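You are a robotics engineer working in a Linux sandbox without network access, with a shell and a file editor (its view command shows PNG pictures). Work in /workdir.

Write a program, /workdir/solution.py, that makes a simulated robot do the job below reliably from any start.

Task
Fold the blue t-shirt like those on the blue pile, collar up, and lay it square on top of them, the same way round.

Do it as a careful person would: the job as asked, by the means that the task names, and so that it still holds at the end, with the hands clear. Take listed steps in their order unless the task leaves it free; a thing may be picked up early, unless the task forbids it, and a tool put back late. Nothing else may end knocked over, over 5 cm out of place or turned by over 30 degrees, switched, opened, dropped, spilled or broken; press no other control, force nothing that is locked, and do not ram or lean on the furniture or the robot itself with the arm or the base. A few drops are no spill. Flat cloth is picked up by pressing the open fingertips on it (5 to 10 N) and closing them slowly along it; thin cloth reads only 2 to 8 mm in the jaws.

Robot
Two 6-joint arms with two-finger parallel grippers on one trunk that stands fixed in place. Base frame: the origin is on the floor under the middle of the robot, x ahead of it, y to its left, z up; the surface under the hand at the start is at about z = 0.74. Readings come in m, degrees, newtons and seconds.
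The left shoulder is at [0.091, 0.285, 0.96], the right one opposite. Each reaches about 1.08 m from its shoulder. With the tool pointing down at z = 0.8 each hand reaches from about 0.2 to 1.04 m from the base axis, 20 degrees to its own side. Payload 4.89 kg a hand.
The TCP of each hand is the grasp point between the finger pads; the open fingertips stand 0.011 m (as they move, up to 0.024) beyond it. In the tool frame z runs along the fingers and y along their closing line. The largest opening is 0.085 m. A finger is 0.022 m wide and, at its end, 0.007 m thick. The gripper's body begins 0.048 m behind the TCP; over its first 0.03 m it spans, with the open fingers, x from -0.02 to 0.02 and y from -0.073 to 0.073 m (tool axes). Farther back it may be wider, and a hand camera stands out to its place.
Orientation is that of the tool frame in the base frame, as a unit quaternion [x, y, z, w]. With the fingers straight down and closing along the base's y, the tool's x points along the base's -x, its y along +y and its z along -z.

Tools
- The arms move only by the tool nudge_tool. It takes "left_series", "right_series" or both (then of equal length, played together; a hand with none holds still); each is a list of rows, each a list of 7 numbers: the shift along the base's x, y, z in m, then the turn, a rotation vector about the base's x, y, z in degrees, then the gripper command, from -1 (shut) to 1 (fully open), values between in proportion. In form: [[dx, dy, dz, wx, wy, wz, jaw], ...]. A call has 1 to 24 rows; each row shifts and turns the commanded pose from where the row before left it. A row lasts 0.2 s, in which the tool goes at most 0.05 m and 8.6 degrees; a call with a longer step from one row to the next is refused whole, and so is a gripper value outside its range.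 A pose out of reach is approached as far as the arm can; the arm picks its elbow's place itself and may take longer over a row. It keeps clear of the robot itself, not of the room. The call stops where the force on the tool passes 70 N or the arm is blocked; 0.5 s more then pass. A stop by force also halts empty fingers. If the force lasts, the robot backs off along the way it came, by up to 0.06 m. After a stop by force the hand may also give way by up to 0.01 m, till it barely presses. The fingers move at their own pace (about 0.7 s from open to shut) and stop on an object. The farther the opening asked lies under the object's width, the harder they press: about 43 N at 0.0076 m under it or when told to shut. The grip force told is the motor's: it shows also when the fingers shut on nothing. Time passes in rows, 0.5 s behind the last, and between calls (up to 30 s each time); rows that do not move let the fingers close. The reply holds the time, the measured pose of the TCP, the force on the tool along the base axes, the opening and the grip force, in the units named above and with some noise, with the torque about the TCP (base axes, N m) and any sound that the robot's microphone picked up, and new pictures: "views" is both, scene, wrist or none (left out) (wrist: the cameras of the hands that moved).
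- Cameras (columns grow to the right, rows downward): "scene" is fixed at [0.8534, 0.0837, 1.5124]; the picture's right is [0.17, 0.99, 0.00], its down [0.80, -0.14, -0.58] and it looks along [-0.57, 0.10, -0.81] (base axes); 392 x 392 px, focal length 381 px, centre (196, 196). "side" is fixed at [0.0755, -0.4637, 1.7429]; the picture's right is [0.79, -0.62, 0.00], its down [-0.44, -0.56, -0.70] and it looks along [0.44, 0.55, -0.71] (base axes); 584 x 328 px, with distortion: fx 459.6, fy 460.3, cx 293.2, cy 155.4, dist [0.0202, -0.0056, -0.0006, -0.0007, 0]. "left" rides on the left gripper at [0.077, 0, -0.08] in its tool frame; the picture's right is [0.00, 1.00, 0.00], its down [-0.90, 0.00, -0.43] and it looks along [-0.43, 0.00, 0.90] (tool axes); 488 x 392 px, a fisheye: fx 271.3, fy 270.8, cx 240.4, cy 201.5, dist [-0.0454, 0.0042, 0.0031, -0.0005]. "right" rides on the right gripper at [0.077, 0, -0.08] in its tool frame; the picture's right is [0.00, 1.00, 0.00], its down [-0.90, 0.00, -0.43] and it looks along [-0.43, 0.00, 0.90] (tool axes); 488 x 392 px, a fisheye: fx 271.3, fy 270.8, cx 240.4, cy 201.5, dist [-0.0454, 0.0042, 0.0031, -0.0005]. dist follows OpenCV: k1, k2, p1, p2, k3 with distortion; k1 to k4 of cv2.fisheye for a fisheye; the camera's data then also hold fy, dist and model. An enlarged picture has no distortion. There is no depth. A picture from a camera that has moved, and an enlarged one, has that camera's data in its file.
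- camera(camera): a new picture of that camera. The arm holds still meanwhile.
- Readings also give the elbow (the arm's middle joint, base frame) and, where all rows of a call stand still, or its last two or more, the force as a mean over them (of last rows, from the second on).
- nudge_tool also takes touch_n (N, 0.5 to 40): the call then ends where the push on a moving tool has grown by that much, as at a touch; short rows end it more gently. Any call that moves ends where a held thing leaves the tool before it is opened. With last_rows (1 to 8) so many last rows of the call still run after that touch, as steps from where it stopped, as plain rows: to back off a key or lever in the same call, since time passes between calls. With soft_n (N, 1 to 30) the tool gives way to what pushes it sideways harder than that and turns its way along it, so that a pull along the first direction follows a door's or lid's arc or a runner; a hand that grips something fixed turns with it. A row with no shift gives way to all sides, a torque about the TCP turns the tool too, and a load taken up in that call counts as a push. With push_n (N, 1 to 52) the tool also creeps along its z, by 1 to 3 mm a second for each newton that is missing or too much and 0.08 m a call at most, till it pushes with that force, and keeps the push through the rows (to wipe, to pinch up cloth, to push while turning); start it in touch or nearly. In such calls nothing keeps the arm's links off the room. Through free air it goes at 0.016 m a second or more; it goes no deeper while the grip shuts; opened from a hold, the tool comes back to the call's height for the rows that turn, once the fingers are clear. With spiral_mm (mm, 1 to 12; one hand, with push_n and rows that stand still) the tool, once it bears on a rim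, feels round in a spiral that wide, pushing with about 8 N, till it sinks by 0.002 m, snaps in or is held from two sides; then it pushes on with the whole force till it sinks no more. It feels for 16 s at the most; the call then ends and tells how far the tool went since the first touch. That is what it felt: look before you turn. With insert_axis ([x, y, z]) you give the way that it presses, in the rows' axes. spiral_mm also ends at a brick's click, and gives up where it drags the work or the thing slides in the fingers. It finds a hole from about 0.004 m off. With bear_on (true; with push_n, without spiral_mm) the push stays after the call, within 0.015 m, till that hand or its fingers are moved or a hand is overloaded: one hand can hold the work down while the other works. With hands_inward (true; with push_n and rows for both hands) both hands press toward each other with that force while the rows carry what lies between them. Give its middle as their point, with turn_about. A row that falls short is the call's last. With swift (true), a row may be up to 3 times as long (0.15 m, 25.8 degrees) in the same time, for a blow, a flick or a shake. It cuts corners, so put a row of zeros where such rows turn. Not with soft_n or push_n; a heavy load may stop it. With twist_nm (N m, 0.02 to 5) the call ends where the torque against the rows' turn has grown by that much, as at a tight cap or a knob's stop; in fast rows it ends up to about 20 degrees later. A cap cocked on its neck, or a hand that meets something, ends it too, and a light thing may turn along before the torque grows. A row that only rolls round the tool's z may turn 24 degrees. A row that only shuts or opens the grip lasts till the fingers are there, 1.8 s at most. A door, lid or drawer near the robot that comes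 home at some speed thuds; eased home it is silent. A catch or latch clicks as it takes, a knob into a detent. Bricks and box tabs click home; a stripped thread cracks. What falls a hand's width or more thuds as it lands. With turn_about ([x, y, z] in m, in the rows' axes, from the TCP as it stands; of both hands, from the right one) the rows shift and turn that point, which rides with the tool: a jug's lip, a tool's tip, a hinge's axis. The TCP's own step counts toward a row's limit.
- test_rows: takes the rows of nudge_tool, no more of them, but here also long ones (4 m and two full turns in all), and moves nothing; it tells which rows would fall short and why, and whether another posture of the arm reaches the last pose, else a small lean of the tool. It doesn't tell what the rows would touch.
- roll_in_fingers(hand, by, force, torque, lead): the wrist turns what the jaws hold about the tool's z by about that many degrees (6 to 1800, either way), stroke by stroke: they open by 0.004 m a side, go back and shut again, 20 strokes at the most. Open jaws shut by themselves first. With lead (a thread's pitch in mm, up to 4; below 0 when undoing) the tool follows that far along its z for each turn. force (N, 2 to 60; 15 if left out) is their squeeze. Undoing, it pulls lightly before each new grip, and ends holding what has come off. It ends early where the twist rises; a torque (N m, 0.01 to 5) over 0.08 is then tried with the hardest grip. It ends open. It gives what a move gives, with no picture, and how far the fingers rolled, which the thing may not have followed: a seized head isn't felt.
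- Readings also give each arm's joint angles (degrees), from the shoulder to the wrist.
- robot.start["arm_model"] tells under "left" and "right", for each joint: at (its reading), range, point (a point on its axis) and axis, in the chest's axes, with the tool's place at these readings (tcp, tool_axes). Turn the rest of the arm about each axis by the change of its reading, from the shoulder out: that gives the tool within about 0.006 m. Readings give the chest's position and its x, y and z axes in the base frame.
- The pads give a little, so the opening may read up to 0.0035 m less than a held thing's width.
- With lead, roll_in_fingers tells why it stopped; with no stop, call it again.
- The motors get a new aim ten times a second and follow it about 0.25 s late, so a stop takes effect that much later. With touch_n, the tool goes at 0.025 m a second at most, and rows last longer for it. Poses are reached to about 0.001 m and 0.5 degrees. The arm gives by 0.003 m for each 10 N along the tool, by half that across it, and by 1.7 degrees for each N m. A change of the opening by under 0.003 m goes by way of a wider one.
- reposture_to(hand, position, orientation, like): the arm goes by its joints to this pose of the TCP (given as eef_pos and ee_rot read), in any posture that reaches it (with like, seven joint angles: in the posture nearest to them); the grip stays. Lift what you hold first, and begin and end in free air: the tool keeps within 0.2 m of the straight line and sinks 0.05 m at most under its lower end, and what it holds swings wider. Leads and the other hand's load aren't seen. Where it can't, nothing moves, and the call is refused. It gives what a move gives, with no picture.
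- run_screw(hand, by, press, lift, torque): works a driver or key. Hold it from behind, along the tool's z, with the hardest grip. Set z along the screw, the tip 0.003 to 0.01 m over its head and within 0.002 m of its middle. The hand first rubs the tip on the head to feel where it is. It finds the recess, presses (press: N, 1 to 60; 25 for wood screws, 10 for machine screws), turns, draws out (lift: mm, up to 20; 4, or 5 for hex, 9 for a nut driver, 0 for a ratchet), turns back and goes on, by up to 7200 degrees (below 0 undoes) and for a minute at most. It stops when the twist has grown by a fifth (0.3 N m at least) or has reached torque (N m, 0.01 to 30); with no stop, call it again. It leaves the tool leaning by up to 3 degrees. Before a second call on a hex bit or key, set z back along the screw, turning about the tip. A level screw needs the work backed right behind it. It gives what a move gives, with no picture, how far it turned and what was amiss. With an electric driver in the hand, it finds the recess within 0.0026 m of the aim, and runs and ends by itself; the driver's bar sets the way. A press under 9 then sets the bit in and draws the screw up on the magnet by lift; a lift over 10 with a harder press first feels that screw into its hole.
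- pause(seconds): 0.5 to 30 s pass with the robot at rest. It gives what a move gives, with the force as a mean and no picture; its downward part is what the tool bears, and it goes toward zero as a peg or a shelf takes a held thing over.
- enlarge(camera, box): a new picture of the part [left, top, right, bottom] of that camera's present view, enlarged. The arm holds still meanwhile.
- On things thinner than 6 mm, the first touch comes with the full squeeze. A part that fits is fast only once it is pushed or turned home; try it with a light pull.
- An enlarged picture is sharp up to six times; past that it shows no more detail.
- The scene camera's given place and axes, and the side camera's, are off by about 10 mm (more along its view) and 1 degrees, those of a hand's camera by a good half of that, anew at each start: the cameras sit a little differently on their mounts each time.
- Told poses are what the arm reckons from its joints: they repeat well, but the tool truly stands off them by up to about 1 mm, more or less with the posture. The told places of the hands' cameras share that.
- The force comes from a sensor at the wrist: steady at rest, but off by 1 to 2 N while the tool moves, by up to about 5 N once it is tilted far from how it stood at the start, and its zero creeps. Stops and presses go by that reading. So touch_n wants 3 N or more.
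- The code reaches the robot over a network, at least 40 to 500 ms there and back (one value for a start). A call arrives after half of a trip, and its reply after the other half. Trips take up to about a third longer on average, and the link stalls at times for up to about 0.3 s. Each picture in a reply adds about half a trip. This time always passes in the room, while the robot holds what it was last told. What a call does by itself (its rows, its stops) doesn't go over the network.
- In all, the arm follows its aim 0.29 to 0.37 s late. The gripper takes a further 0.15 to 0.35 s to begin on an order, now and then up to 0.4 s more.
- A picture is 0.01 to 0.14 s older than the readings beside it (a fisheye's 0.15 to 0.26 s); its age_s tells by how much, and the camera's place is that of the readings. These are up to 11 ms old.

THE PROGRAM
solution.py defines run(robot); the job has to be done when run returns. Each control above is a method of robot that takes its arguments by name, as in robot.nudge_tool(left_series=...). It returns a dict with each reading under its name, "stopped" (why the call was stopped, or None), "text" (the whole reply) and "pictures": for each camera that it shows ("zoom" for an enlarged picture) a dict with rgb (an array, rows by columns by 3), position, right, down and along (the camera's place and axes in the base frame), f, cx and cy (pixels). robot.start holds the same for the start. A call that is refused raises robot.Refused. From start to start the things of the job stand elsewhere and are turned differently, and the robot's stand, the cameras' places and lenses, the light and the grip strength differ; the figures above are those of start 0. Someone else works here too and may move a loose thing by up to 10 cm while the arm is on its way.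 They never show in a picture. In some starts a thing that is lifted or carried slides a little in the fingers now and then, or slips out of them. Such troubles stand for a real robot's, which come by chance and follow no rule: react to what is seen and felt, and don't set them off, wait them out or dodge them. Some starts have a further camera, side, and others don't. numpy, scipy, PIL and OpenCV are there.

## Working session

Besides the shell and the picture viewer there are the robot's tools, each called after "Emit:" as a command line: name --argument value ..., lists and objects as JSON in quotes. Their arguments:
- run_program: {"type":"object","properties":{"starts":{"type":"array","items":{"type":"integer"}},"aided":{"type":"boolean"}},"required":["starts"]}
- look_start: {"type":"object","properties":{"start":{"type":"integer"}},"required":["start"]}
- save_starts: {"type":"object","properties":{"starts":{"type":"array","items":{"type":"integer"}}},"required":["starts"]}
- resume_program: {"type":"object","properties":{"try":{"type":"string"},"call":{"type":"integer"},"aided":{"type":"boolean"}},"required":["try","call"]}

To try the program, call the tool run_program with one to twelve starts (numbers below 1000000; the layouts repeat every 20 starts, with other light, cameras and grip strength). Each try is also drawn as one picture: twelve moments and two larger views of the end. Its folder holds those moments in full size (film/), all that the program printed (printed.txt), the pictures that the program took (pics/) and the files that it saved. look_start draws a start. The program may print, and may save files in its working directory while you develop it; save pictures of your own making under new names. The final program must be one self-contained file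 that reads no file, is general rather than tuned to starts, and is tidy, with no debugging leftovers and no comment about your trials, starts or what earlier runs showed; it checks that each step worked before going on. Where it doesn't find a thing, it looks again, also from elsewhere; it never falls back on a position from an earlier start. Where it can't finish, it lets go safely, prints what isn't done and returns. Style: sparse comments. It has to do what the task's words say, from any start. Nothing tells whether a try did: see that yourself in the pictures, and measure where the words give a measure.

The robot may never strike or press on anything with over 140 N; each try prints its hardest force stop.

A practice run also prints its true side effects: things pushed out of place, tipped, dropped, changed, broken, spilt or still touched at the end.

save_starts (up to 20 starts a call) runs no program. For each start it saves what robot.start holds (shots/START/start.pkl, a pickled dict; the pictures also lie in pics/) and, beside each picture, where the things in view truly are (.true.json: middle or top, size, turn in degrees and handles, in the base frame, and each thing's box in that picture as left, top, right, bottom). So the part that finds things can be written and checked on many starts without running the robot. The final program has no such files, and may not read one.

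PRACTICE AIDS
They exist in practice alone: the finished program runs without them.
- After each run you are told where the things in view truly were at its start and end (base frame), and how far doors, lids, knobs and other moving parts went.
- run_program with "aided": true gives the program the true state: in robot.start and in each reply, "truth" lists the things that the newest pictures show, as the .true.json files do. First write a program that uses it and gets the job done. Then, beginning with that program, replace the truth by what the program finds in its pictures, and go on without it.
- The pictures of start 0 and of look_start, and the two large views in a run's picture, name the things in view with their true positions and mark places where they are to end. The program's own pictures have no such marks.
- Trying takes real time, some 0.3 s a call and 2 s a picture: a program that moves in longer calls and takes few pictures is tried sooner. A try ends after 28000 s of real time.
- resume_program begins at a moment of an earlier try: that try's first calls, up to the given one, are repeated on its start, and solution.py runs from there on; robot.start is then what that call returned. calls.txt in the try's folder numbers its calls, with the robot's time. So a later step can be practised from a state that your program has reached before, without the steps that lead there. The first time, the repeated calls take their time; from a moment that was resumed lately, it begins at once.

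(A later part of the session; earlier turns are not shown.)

View /workdir/my/all0.png

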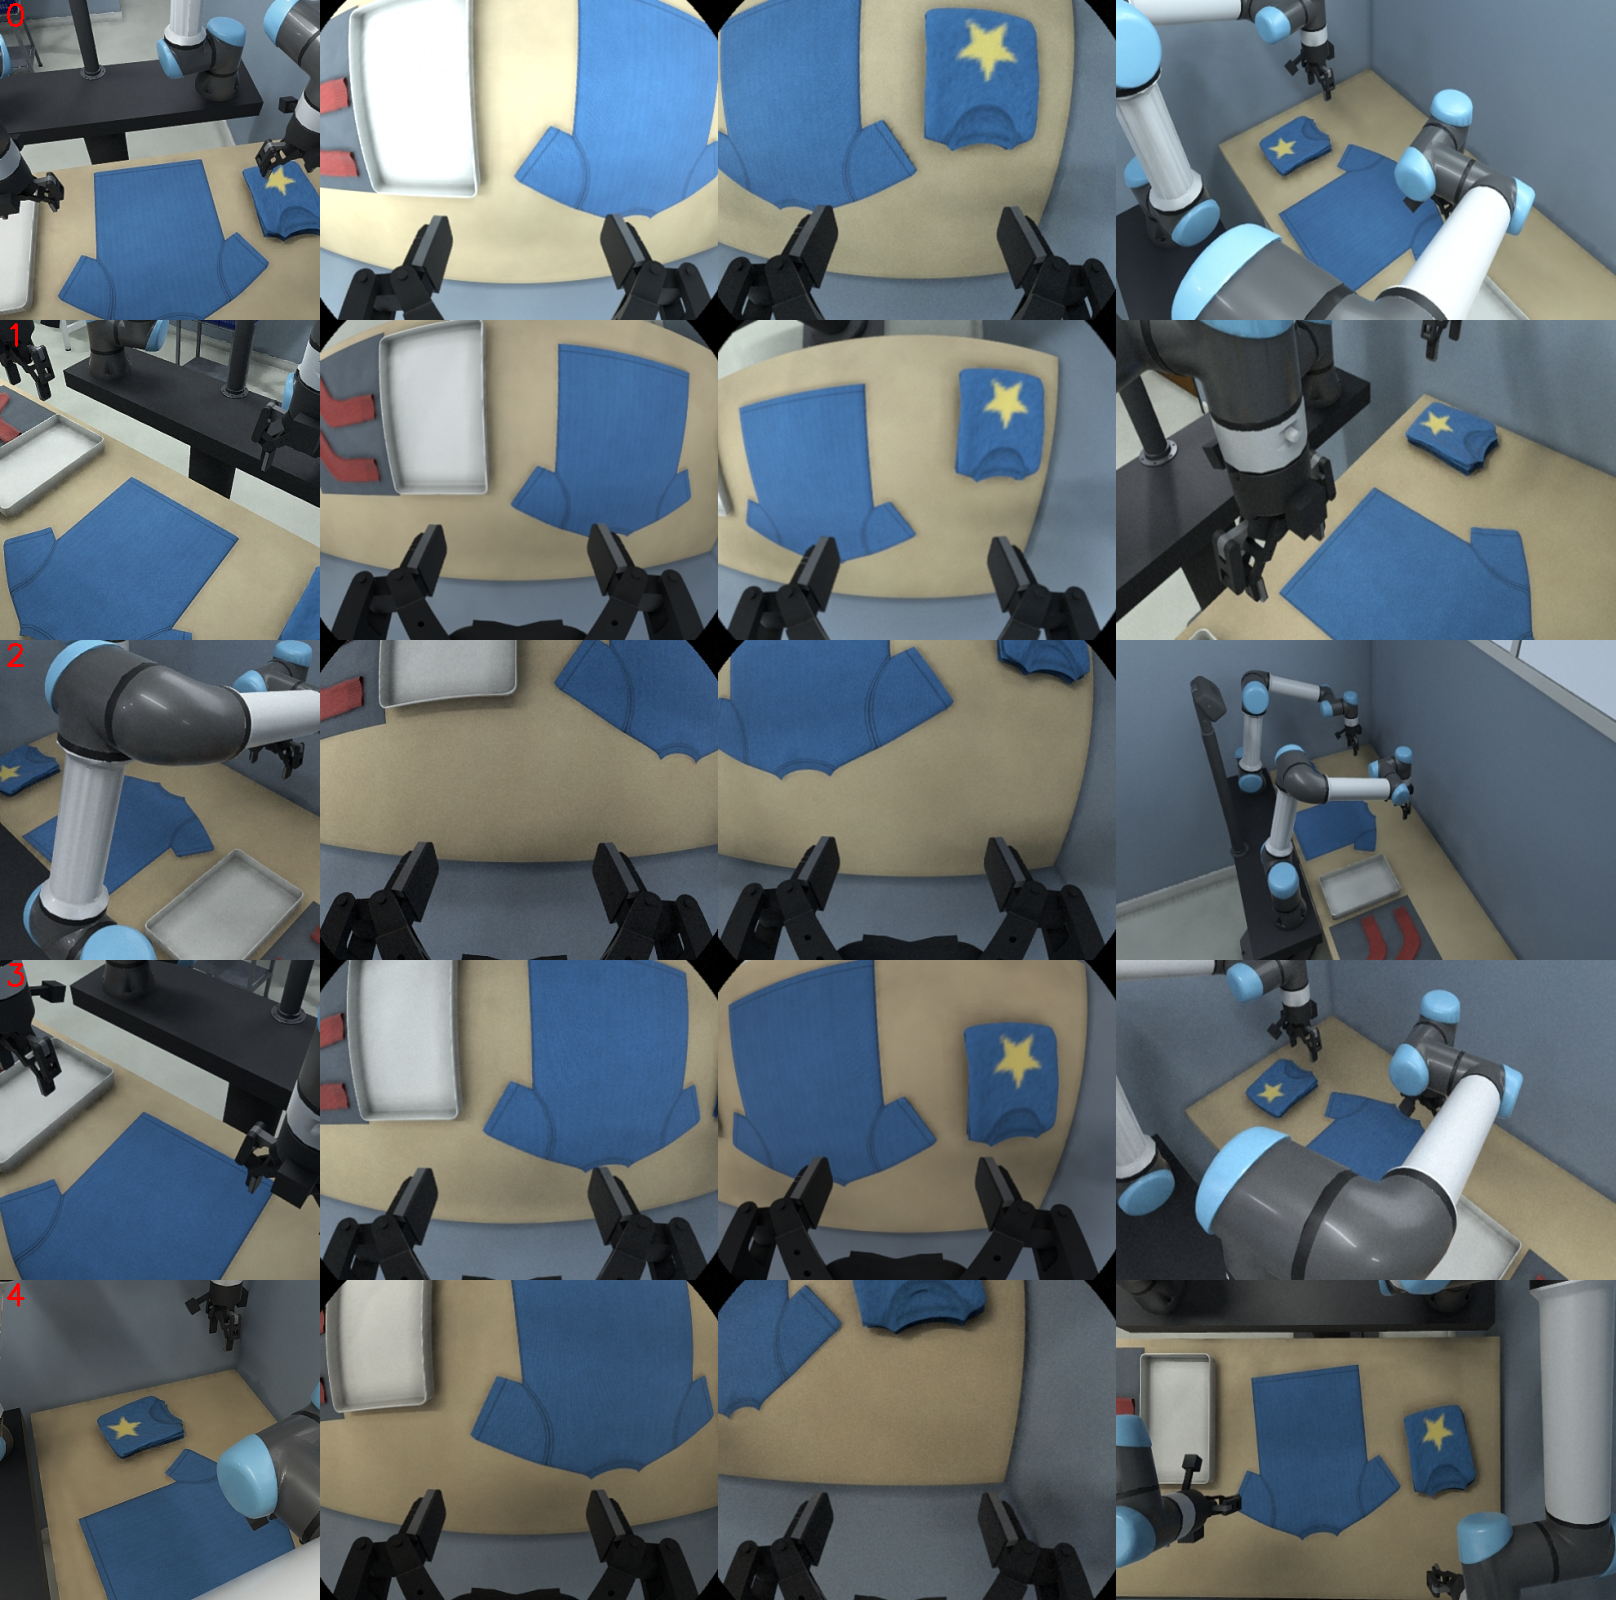

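View /workdir/my/all1.png

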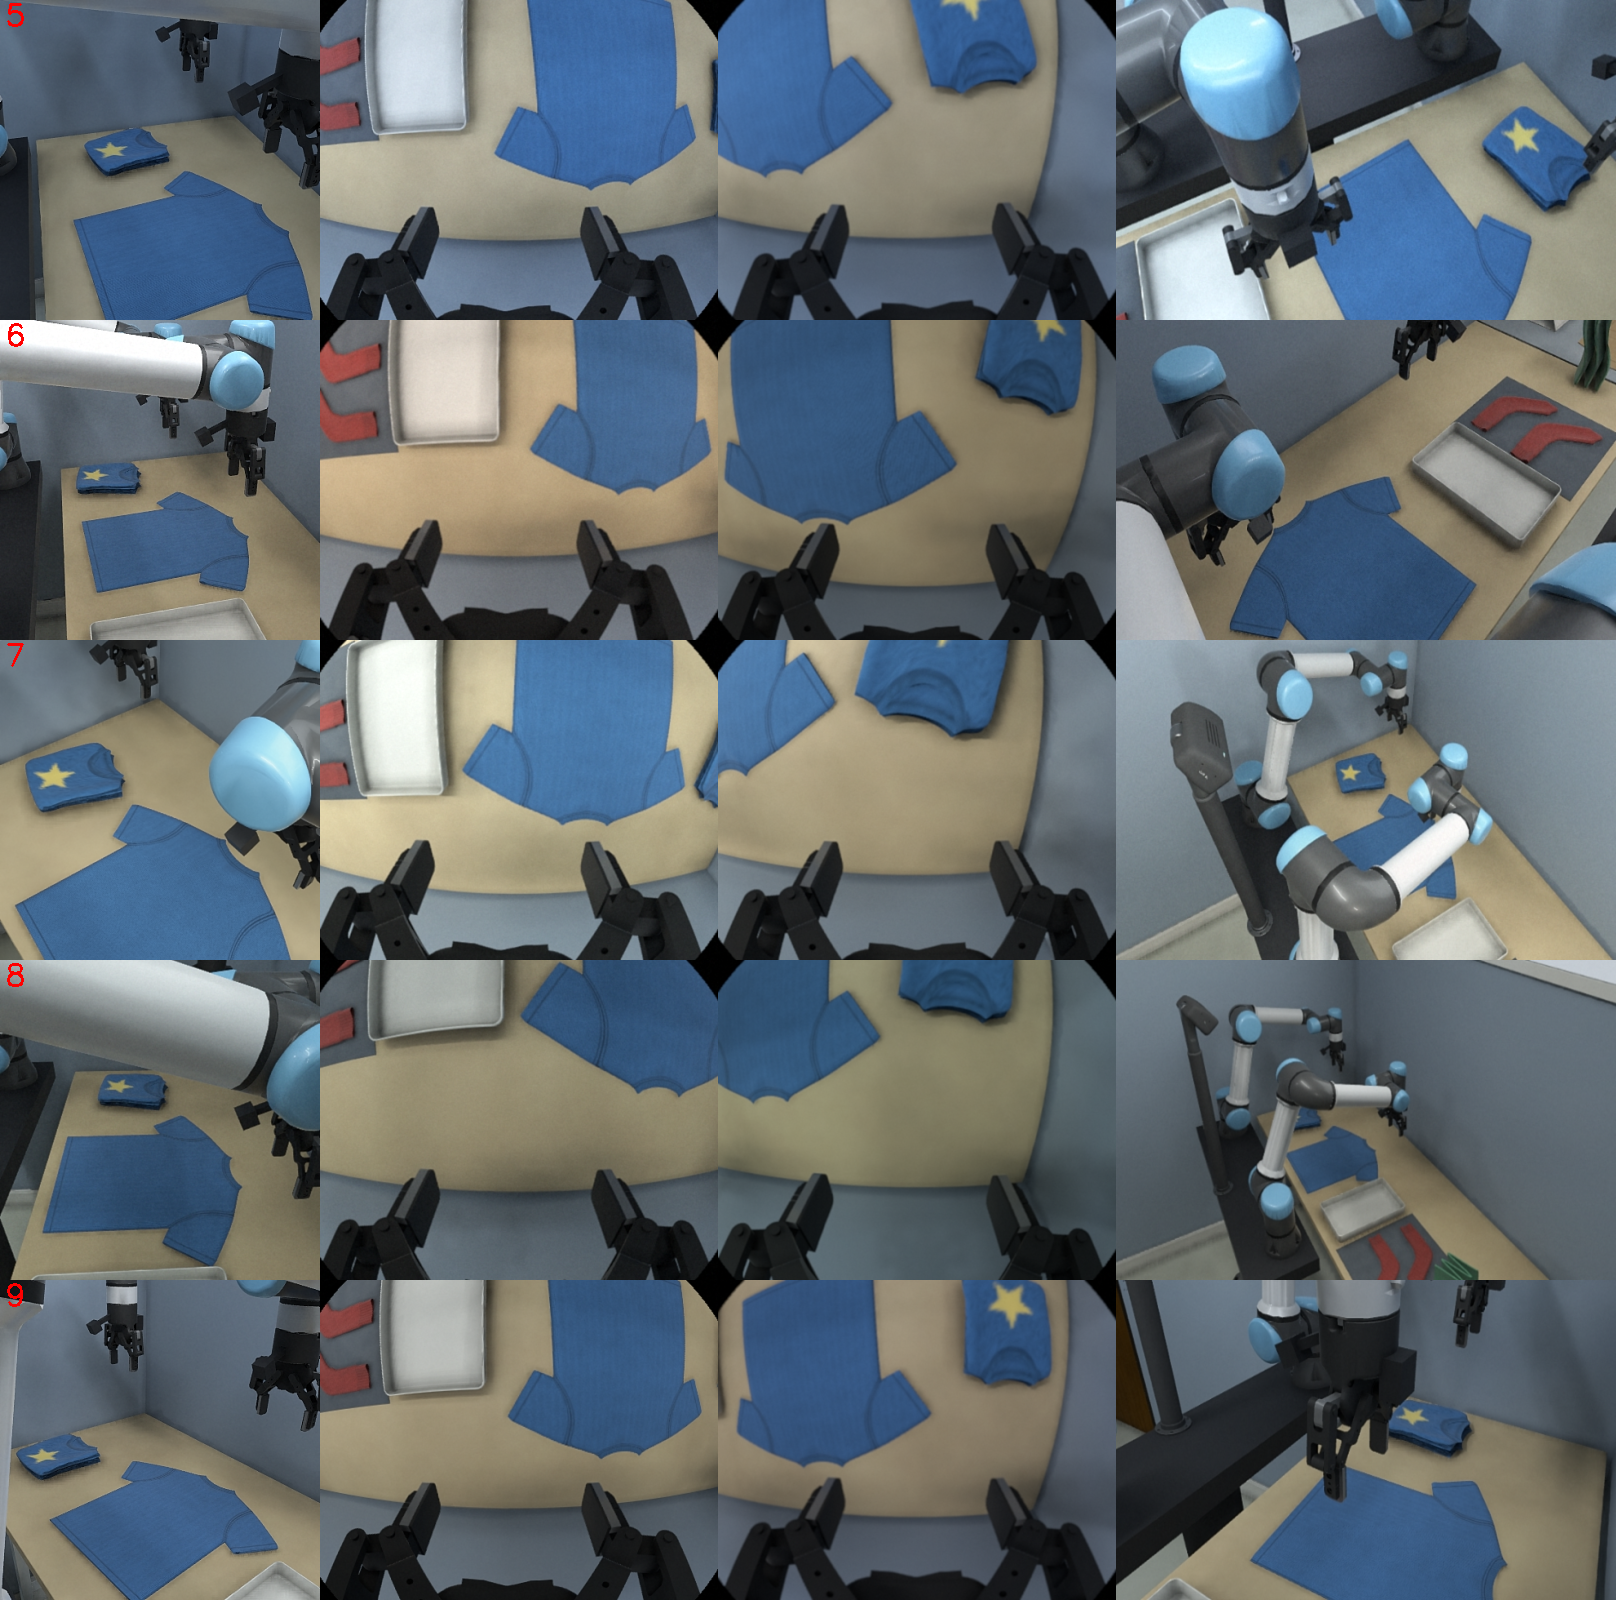

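View /workdir/my/all2.png

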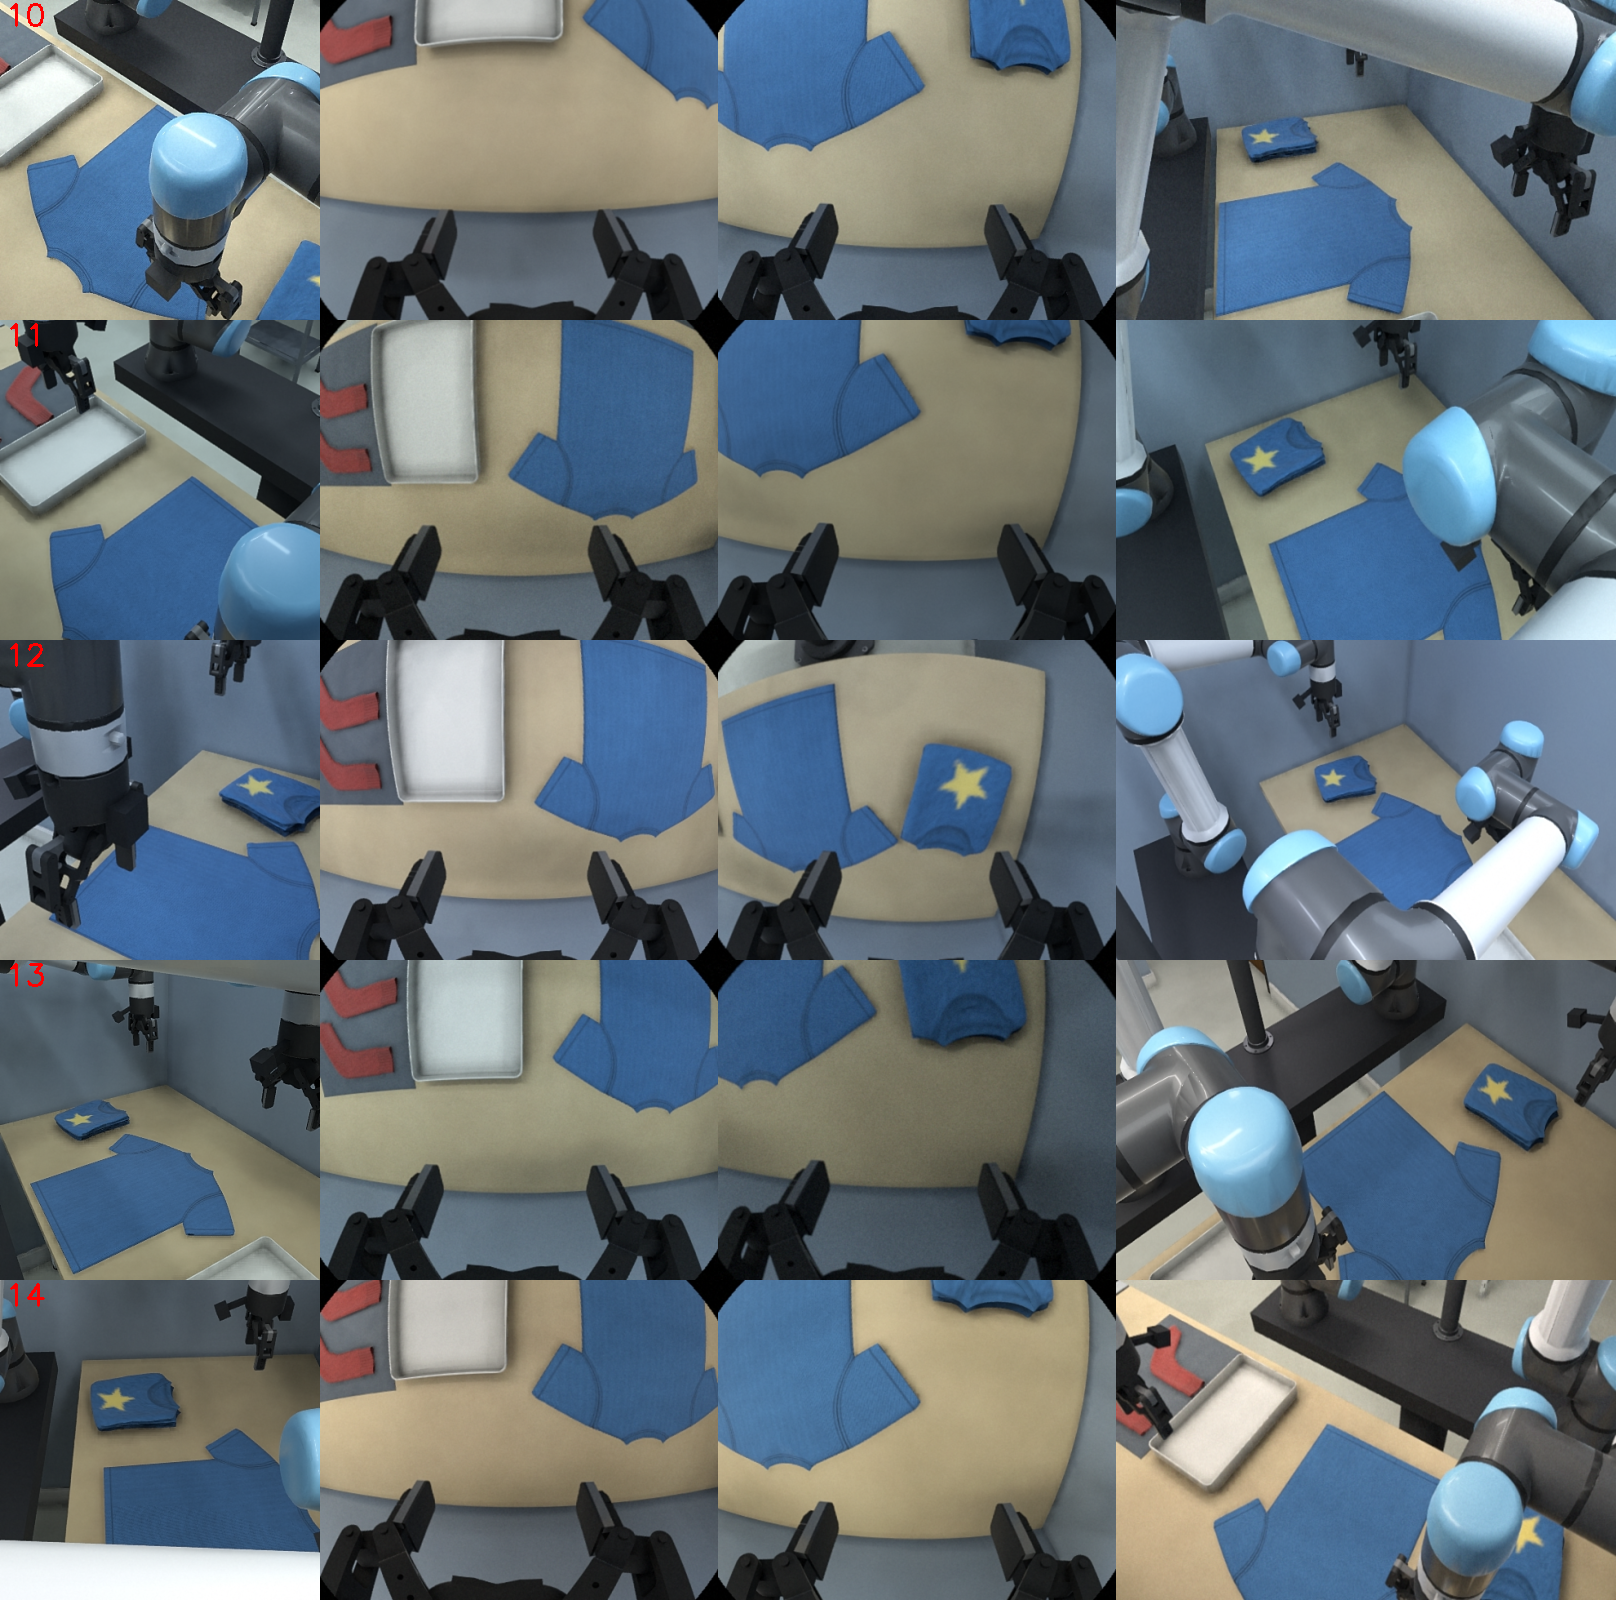

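View /workdir/my/all3.png

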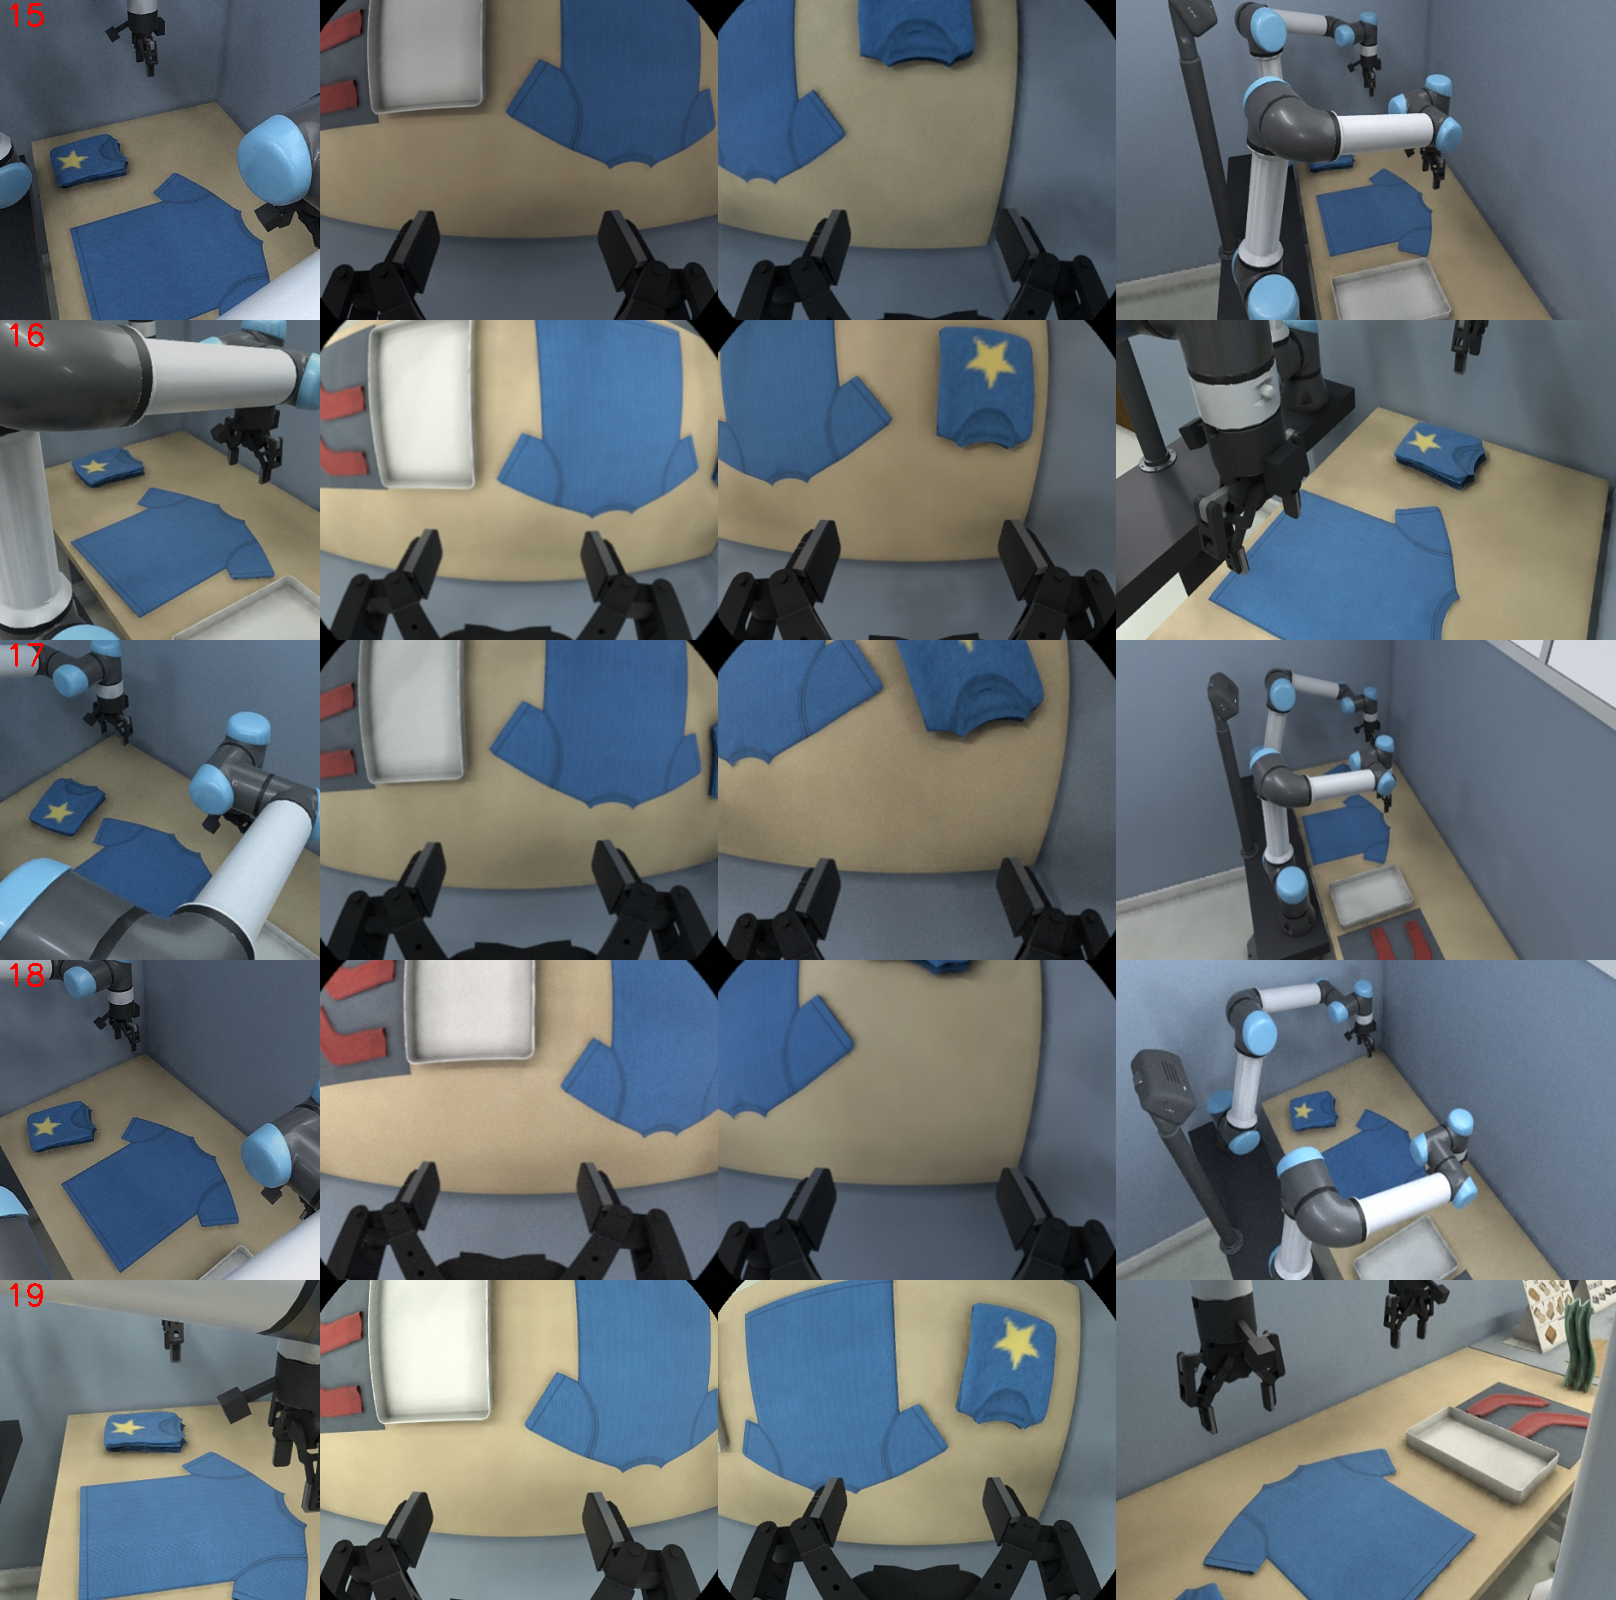

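```bash
mkdir -p /workdir/dev; cd /workdir; cat > dev/geo.py <<'EOF'
import numpy as np, cv2, pickle, json
def project(pic, P):
    d = np.asarray(P, float) - np.asarray(pic['position'])
    x, y, z = d @ np.asarray(pic['right']), d @ np.asarray(pic['down']), d @ np.asarray(pic['along'])
    k = pic.get('dist'); fy = pic.get('fy', pic['f'])
    if pic.get('model') == 'fisheye':
        r = np.hypot(x, y) + 1e-12; t = np.arctan2(r, z); t2 = t*t
        s = t*(1+t2*(k[0]+t2*(k[1]+t2*(k[2]+t2*k[3]))))/r
        a, b = x*s, y*s
    else:
        z = np.maximum(z, 1e-3); a, b = x/z, y/z
        if k is not None:
            r2 = np.minimum(a*a+b*b,2); s = 1+r2*(k[0]+r2*(k[1]+r2*k[4]))
            a, b = a*s+2*k[2]*a*b+k[3]*(r2+2*a*a), b*s+k[2]*(r2+2*b*b)+2*k[3]*a*b
    return np.stack([pic['cx']+pic['f']*a, pic['cy']+fy*b], -1)
def top(pic, z, x0=0.1, x1=1.1, y0=-0.4, y1=0.8, res=0.002):
    xs = np.arange(x1, x0, -res); ys = np.arange(y1, y0, -res)
    X, Y = np.meshgrid(xs, ys, indexing='ij')
    uv = project(pic, np.stack([X, Y, np.full_like(X, z)], -1)).astype(np.float32)-0.5
    return cv2.remap(np.asarray(pic['rgb']), uv[..., 0], uv[..., 1], cv2.INTER_LINEAR)
def grid(im, x0=0.1, x1=1.1, y0=-0.4, y1=0.8, res=0.002, step=0.1):
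    im=im.copy(); o=im.copy()
    for x in np.arange(np.ceil(x0/step)*step, x1, step):
        r=int(round((x1-x)/res)); cv2.line(o,(0,r),(im.shape[1],r),(255,255,255),1)
    for y in np.arange(np.ceil(y0/step)*step, y1, step):
        c=int(round((y1-y)/res)); cv2.line(o,(c,0),(c,im.shape[0]),(255,255,255),1)
    im=cv2.addWeighted(im,.75,o,.25,0)
    for x in np.arange(np.ceil(x0/step)*step, x1, step):
        cv2.putText(im,f'{x:.2f}',(0,int((x1-x)/res)),0,.35,(255,0,0),1)
    for y in np.arange(np.ceil(y0/step)*step, y1, step):
        cv2.putText(im,f'{y:.2f}',(int((y1-y)/res),10),0,.35,(255,0,0),1)
    return im
def start(s): return pickle.load(open(f'/workdir/shots/{s}/start.pkl','rb'))
def load(png):
    p=json.load(open(png[:-4]+'.json')); p['rgb']=cv2.imread(png)[...,::-1].copy(); return p
EOF
cd dev; python3 -c "
from geo import *
ims=[grid(top(start(s)['pictures'][c],0.742)) for s,c in [(1,'left'),(1,'right'),(4,'side'),(16,'left')]]
cv2.imwrite('../my/t.png',np.vstack([np.hstack(ims[:2]),np.hstack(ims[2:])])[...,::-1])
ims=[cv2.resize(start(s)['pictures']['side']['rgb'],None,fx=1.3,fy=1.3) for s in (2,4,7,17)]
cv2.imwrite('../my/t2.png',np.vstack([np.hstack(ims[:2]),np.hstack(ims[2:])])[...,::-1])
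for s in range(20):
    d=start(s); p=d['pictures']['left']; print(s,p['position']-d['left_eef_pos'],p['along'],p['f'],d['chest position'],d['arm_model']['left']['point'][0])
"
```

```text
0 [-0.0762 -0.0009  0.0797] [ 0.4327 -0.0011 -0.9015] 271.3 [-0.0001, -0.0, 0.9599] [0.06, 0.42, 0.0]
1 [-0.0778  0.0006  0.0797] [ 4.303e-01  9.000e-04 -9.027e-01] 271.3 [0.0001, -0.0001, 0.96] [0.06, 0.42, 0.0]
2 [-0.0775  0.0014  0.0799] [ 4.304e-01  1.000e-04 -9.027e-01] 271.3 [-0.0001, 0.0, 0.9601] [0.06, 0.42, 0.0]
3 [-0.0764  0.0015  0.0798] [ 0.4318 -0.0021 -0.902 ] 271.3 [0.0002, 0.0002, 0.9601] [0.06, 0.42, 0.0]
4 [-0.078   0.001   0.0799] [ 4.316e-01 -5.000e-04 -9.021e-01] 271.3 [-0.0, -0.0, 0.9601] [0.06, 0.42, 0.0]
5 [-0.0755 -0.0003  0.0797] [ 4.317e-01 -5.000e-04 -9.021e-01] 271.3 [-0.0, 0.0001, 0.9601] [0.06, 0.42, 0.0]
6 [-0.0765  0.0018  0.0795] [ 0.4312  0.001  -0.9023] 271.3 [-0.0002, -0.0001, 0.9599] [0.06, 0.42, 0.0]
7 [-0.0762  0.0009  0.0798] [ 4.317e-01 -5.000e-04 -9.021e-01] 271.3 [0.0, -0.0002, 0.9599] [0.06, 0.42, 0.0]
8 [-0.0778 -0.0012  0.08  ] [ 4.318e-01 -2.000e-04 -9.020e-01] 271.3 [-0.0001, 0.0001, 0.9601] [0.06, 0.42, 0.0]
9 [-0.0758  0.0008  0.0799] [ 4.300e-01  9.000e-04 -9.028e-01] 271.3 [0.0, 0.0, 0.9599] [0.06, 0.42, 0.0]
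10 [-0.0775  0.0015  0.0796] [ 4.309e-01 -3.000e-04 -9.024e-01] 271.3 [0.0001, 0.0, 0.9599] [0.06, 0.42, 0.0]
11 [-0.0773 -0.0012  0.0798] [ 4.297e-01  1.000e-04 -9.030e-01] 271.3 [-0.0001, 0.0, 0.96] [0.06, 0.42, 0.0]
12 [-0.0757  0.0003  0.0801] [ 4.313e-01  8.000e-04 -9.023e-01] 271.3 [-0.0, 0.0001, 0.9599] [0.06, 0.42, 0.0]
13 [-0.0782  0.0006  0.0796] [ 4.315e-01 -1.000e-04 -9.022e-01] 271.3 [0.0, 0.0002, 0.9601] [0.06, 0.42, 0.0]
14 [-0.0781 -0.0011  0.0801] [ 0.4293 -0.0012 -0.9032] 271.3 [-0.0, -0.0, 0.9602] [0.06, 0.42, 0.0]
15 [-0.0765  0.0009  0.0795] [ 4.325e-01 -1.000e-04 -9.016e-01] 271.3 [0.0, 0.0001, 0.9601] [0.06, 0.42, 0.0]
16 [-0.0775  0.0011  0.0796] [ 4.307e-01 -6.000e-04 -9.025e-01] 271.3 [-0.0, 0.0, 0.9598] [0.06, 0.42, 0.0]
17 [-0.078  -0.0004  0.0797] [ 4.292e-01 -1.000e-04 -9.032e-01] 271.3 [-0.0001, -0.0001, 0.96] [0.06, 0.42, 0.0]
18 [-0.076   0.0007  0.08  ] [ 4.316e-01  3.000e-04 -9.020e-01] 271.3 [0.0001, -0.0001, 0.9599] [0.06, 0.42, 0.0]
19 [-0.0774  0.0012  0.0794] [ 4.304e-01  7.000e-04 -9.027e-01] 271.3 [-0.0001, 0.0001, 0.96] [0.06, 0.42, 0.0]
```

View /workdir/my/t.png

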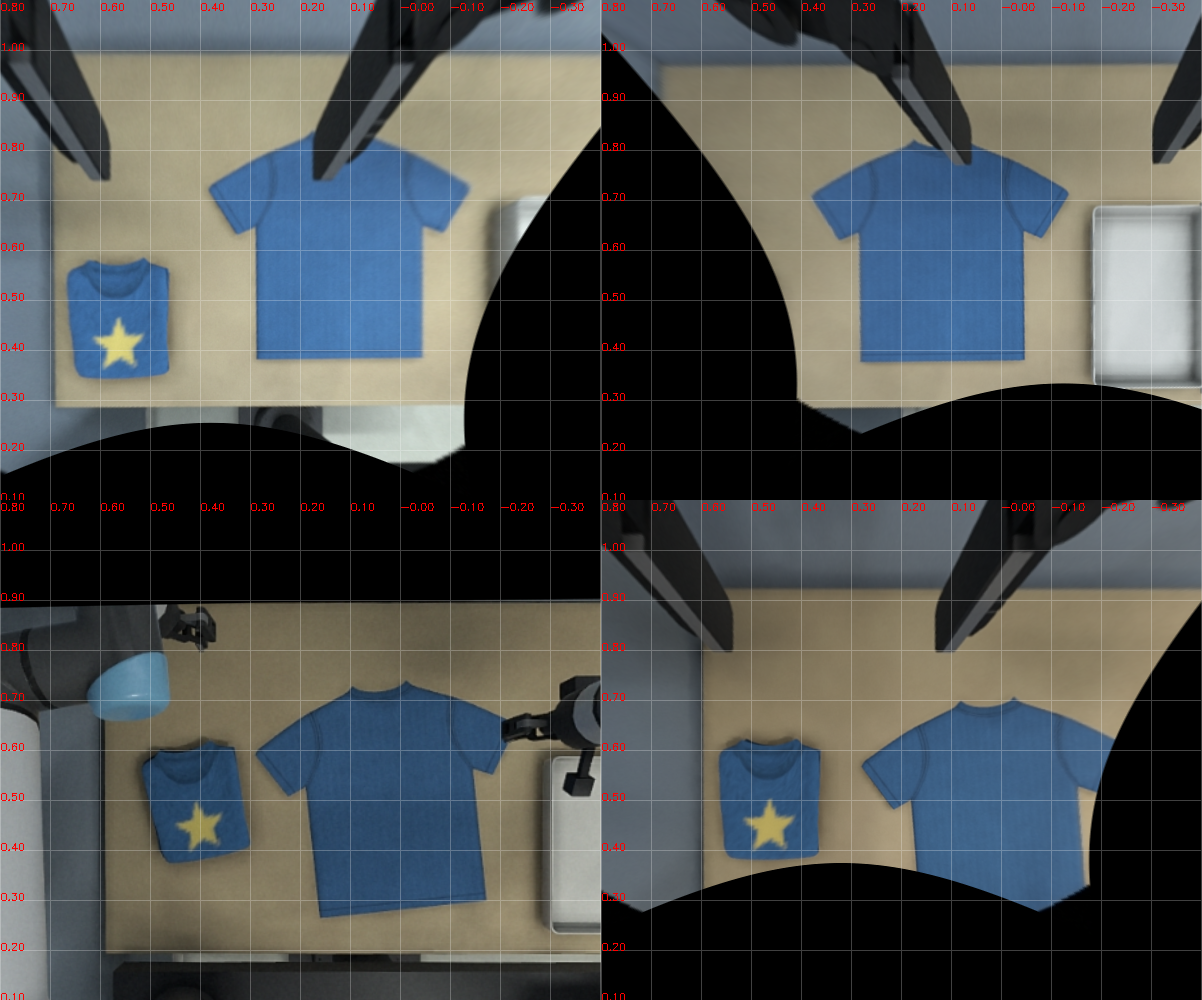

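View /workdir/my/t2.png

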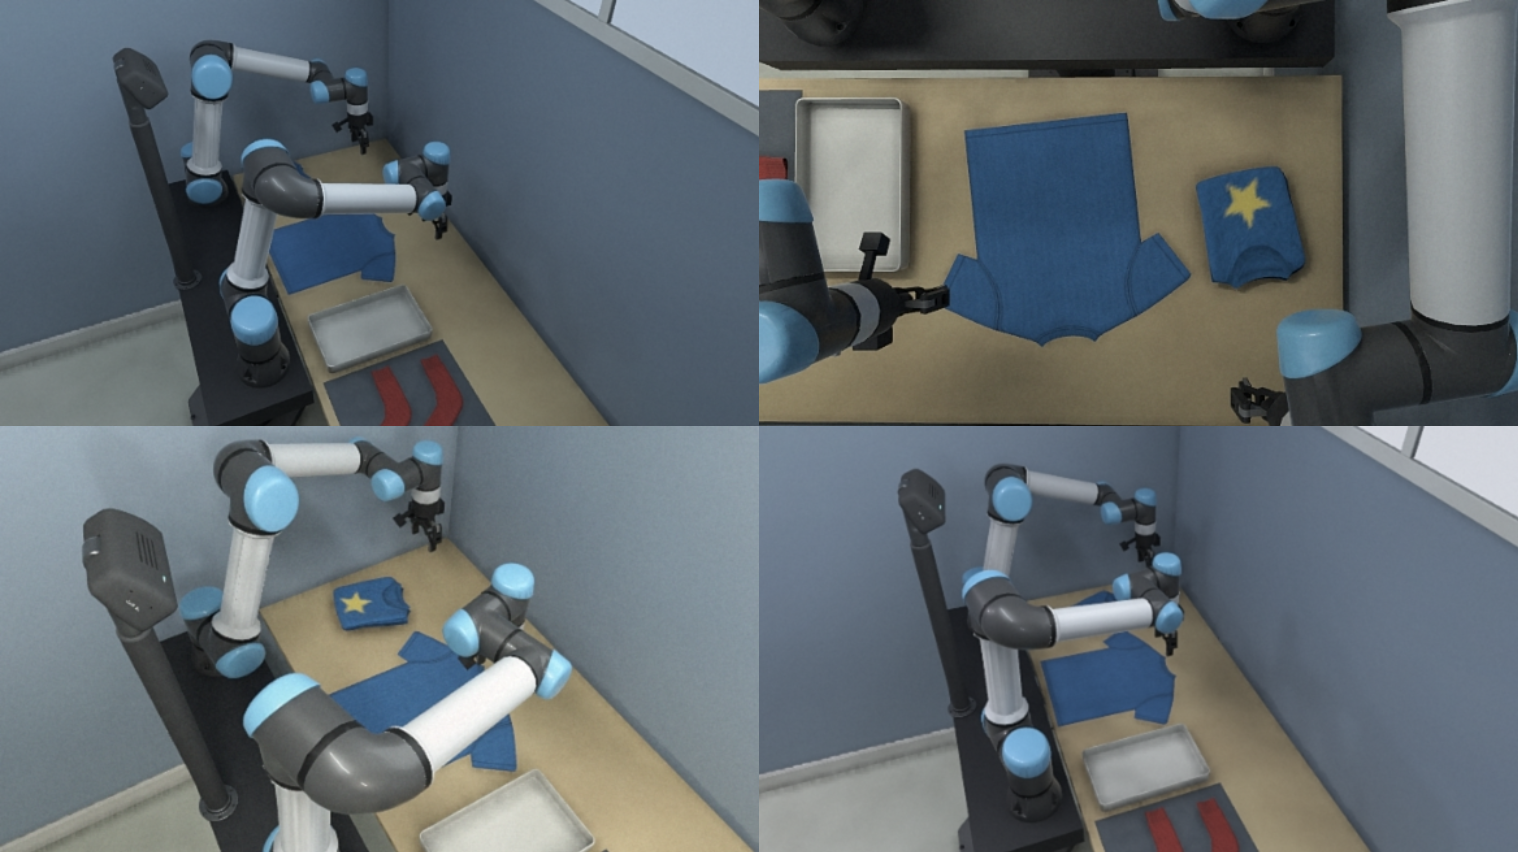

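```bash
cd /workdir; cat > dev/base.py <<'EOF'
import time
import numpy as np
import cv2
from scipy.spatial.transform import Rotation as Rot

HANDS = ("left", "right")
DOWN = Rot.from_quat([0, 1, 0, 0])
UP = np.array([0., 0., 1.])

def project(pic, P):
    d = np.asarray(P, float) - np.asarray(pic['position'])
    x, y, z = d @ np.asarray(pic['right']), d @ np.asarray(pic['down']), d @ np.asarray(pic['along'])
    return np.array([pic['cx']+pic['f']*x/z, pic['cy']+pic['f']*y/z])

def ori(yaw=0., lean=(0., 0.)):
    """lean: degrees by which the wrist leans toward +x, +y."""
    return Rot.from_rotvec([-lean[1], lean[0], 0], degrees=True) * Rot.from_euler("z", yaw, degrees=True) * DOWN

def ext(gap):
    return 0.024 - 0.0572 * (1 - np.sqrt(1 - ((gap / 2 - 0.006) / 0.0572) ** 2))

class Arms:
    def __init__(s, robot):
        s.r = robot; s.last = robot.start
        s.gap = {h: (s.last[h + "_finger_gap"] if s.last[h + "_grip_force"] < 5 else 0.) for h in HANDS}
        s.cams = dict(robot.start.get("pictures") or {})
        s.t0 = time.time()
    def pos(s, h): return np.array(s.last[h + "_eef_pos"])
    def rot(s, h): return Rot.from_quat(s.last[h + "_ee_rot"])
    def tip(s, h): return s.pos(h) + s.rot(h).apply([0, 0, 0.024])
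    def log(s, tag, hs=HANDS):
        l = s.last
        print(f"[{l['time']:.1f}|{time.time()-s.t0:.0f}] {tag}", *[f"{h[0]}: tip{np.round(s.tip(h),4).tolist()} F{l[h+'_wrist_force']} g{l[h+'_finger_gap']} {l[h+'_grip_force']}" for h in hs], l["stopped"] or "")
    def send(s, rows, tag="", **kw):
        n = len(next(iter(rows.values())))
        for i in range(0, n, 24):
            s.last = s.r.nudge_tool(**{h + "_series": [[float(v) for v in r] for r in rr[i:i + 24]] for h, rr in rows.items()}, **kw)
            s.log(tag, list(rows))
            if s.last["stopped"]: break
        return s.last["stopped"]
    def path(s, ways, step=0.04, turn=8., tag="", **kw):
        """ways: hand -> list of (tip, rot, gap)"""
        cur = {h: (s.tip(h), s.rot(h), s.gap[h]) for h in ways}
        rows = {h: [] for h in ways}
        for k in range(len(next(iter(ways.values())))):
            nxt = {h: tuple(c if v is None else v for c, v in zip(cur[h], ways[h][k])) for h in ways}
            n = 1
            for h in ways:
                a = (nxt[h][1] * cur[h][1].inv()).magnitude()
                n = max(n, int(np.ceil(np.linalg.norm(np.array(nxt[h][0]) - cur[h][0]) / step)), int(np.ceil(np.degrees(a) / turn)))
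            for h in ways:
                w = (nxt[h][1] * cur[h][1].inv()).as_rotvec() / n
                d = (np.array(nxt[h][0]) - cur[h][0]) / n
                R = cur[h][1]
                for i in range(n):
                    R2 = Rot.from_rotvec(w) * R
                    rows[h].append([*(d - R2.apply([0, 0, .024]) + R.apply([0, 0, .024])), *np.degrees(w), nxt[h][2] / 0.0425 - 1])
                    R = R2
                cur[h] = (np.array(nxt[h][0]), nxt[h][1], nxt[h][2]); s.gap[h] = nxt[h][2]
        return s.send(rows, tag, **kw)
    def go(s, step=0.04, tag="go", **t):
        return s.path({h: [v] for h, v in t.items()}, step, tag=tag)
    def shift(s, hs, d, step=0.03, gap=None, **kw):
        return s.path({h: [(s.tip(h) + d, None, gap)] for h in hs}, step, tag="shift", **kw)
    def jaws(s, hs, gap, n=1, hold=0, **kw):
        rows = {h: [[0] * 6 + [g / 0.0425 - 1] for g in list(np.linspace(s.gap[h], s.gap[h] if gap is None else gap, n + 1)[1:]) + [s.gap[h] if gap is None else gap] * hold] for h in hs}
        if gap is not None:
            for h in hs: s.gap[h] = gap
        return s.send(rows, "jaws", **kw)
    def pinch(s, hs, f=7, n=8):
        s.jaws(hs, None, 5, push_n=f)
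        s.jaws(hs, 0., n, 2, push_n=f)
    def zoom(s, P, size=0.2, cam="scene"):
        if cam not in s.cams: s.cams[cam] = s.r.camera(camera=cam)["pictures"][cam]
        p = s.cams[cam]; u, v = project(p, P); H, W = p["rgb"].shape[:2]
        r = min(max(size / 2 * p["f"] / np.linalg.norm(np.array(P) - p["position"]), 20), H / 2 - 1)
        u = np.clip(u, r, W - r); v = np.clip(v, r, H - r)
        return s.r.enlarge(camera=cam, box=[int(u - r), int(v - r), int(u + r), int(v + r)])
    def cam(s, c):
        r = s.r.camera(camera=c)
        for t in r.get("truth") or []:
            if isinstance(t, dict) and t["name"] == "blue t-shirt": print("   TRUTH", {k: v for k, v in t.items() if k not in ("name", "box")})
        return r
EOF
cat > dev/e1.py <<'EOF'

def run(robot):
    a = Arms(robot)
    print(robot.start.get("truth"))
    a.go(right=([0.345, -0.013, 0.80], ori(0), 0.04), left=([0.52, 0.06, 0.80], ori(180 - 20, (10, 5)), 0.085))
    a.go(right=([0.345, -0.013, 0.75], ori(0), 0.04))
    a.jaws(["right"], None, 5, push_n=7); print(a.last["text"])
    a.cam("left")
    a.jaws(["right"], 0., 8, 2, push_n=7); print(a.last["text"])
    a.cam("left"); a.cam("right")
    a.shift(["right"], np.array([0, 0.02, 0.05]), 0.02)
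    a.cam("left"); a.cam("right"); a.zoom(a.tip("right"), 0.3)
    a.shift(["right"], np.array([0, 0.05, 0.015]), 0.02)
    a.cam("left")
    a.shift(["right"], np.array([0, 0.05, -0.05]), 0.02)
    a.cam("left")
    a.jaws(["right"], 0.03, 3, 2)
    a.cam("left")
    a.shift(["right"], np.array([0, 0.0, 0.08]), 0.02)
    a.cam("left"); a.cam("right")
EOF
cat dev/base.py dev/e1.py > solution.py
```

```text
(no output)
```

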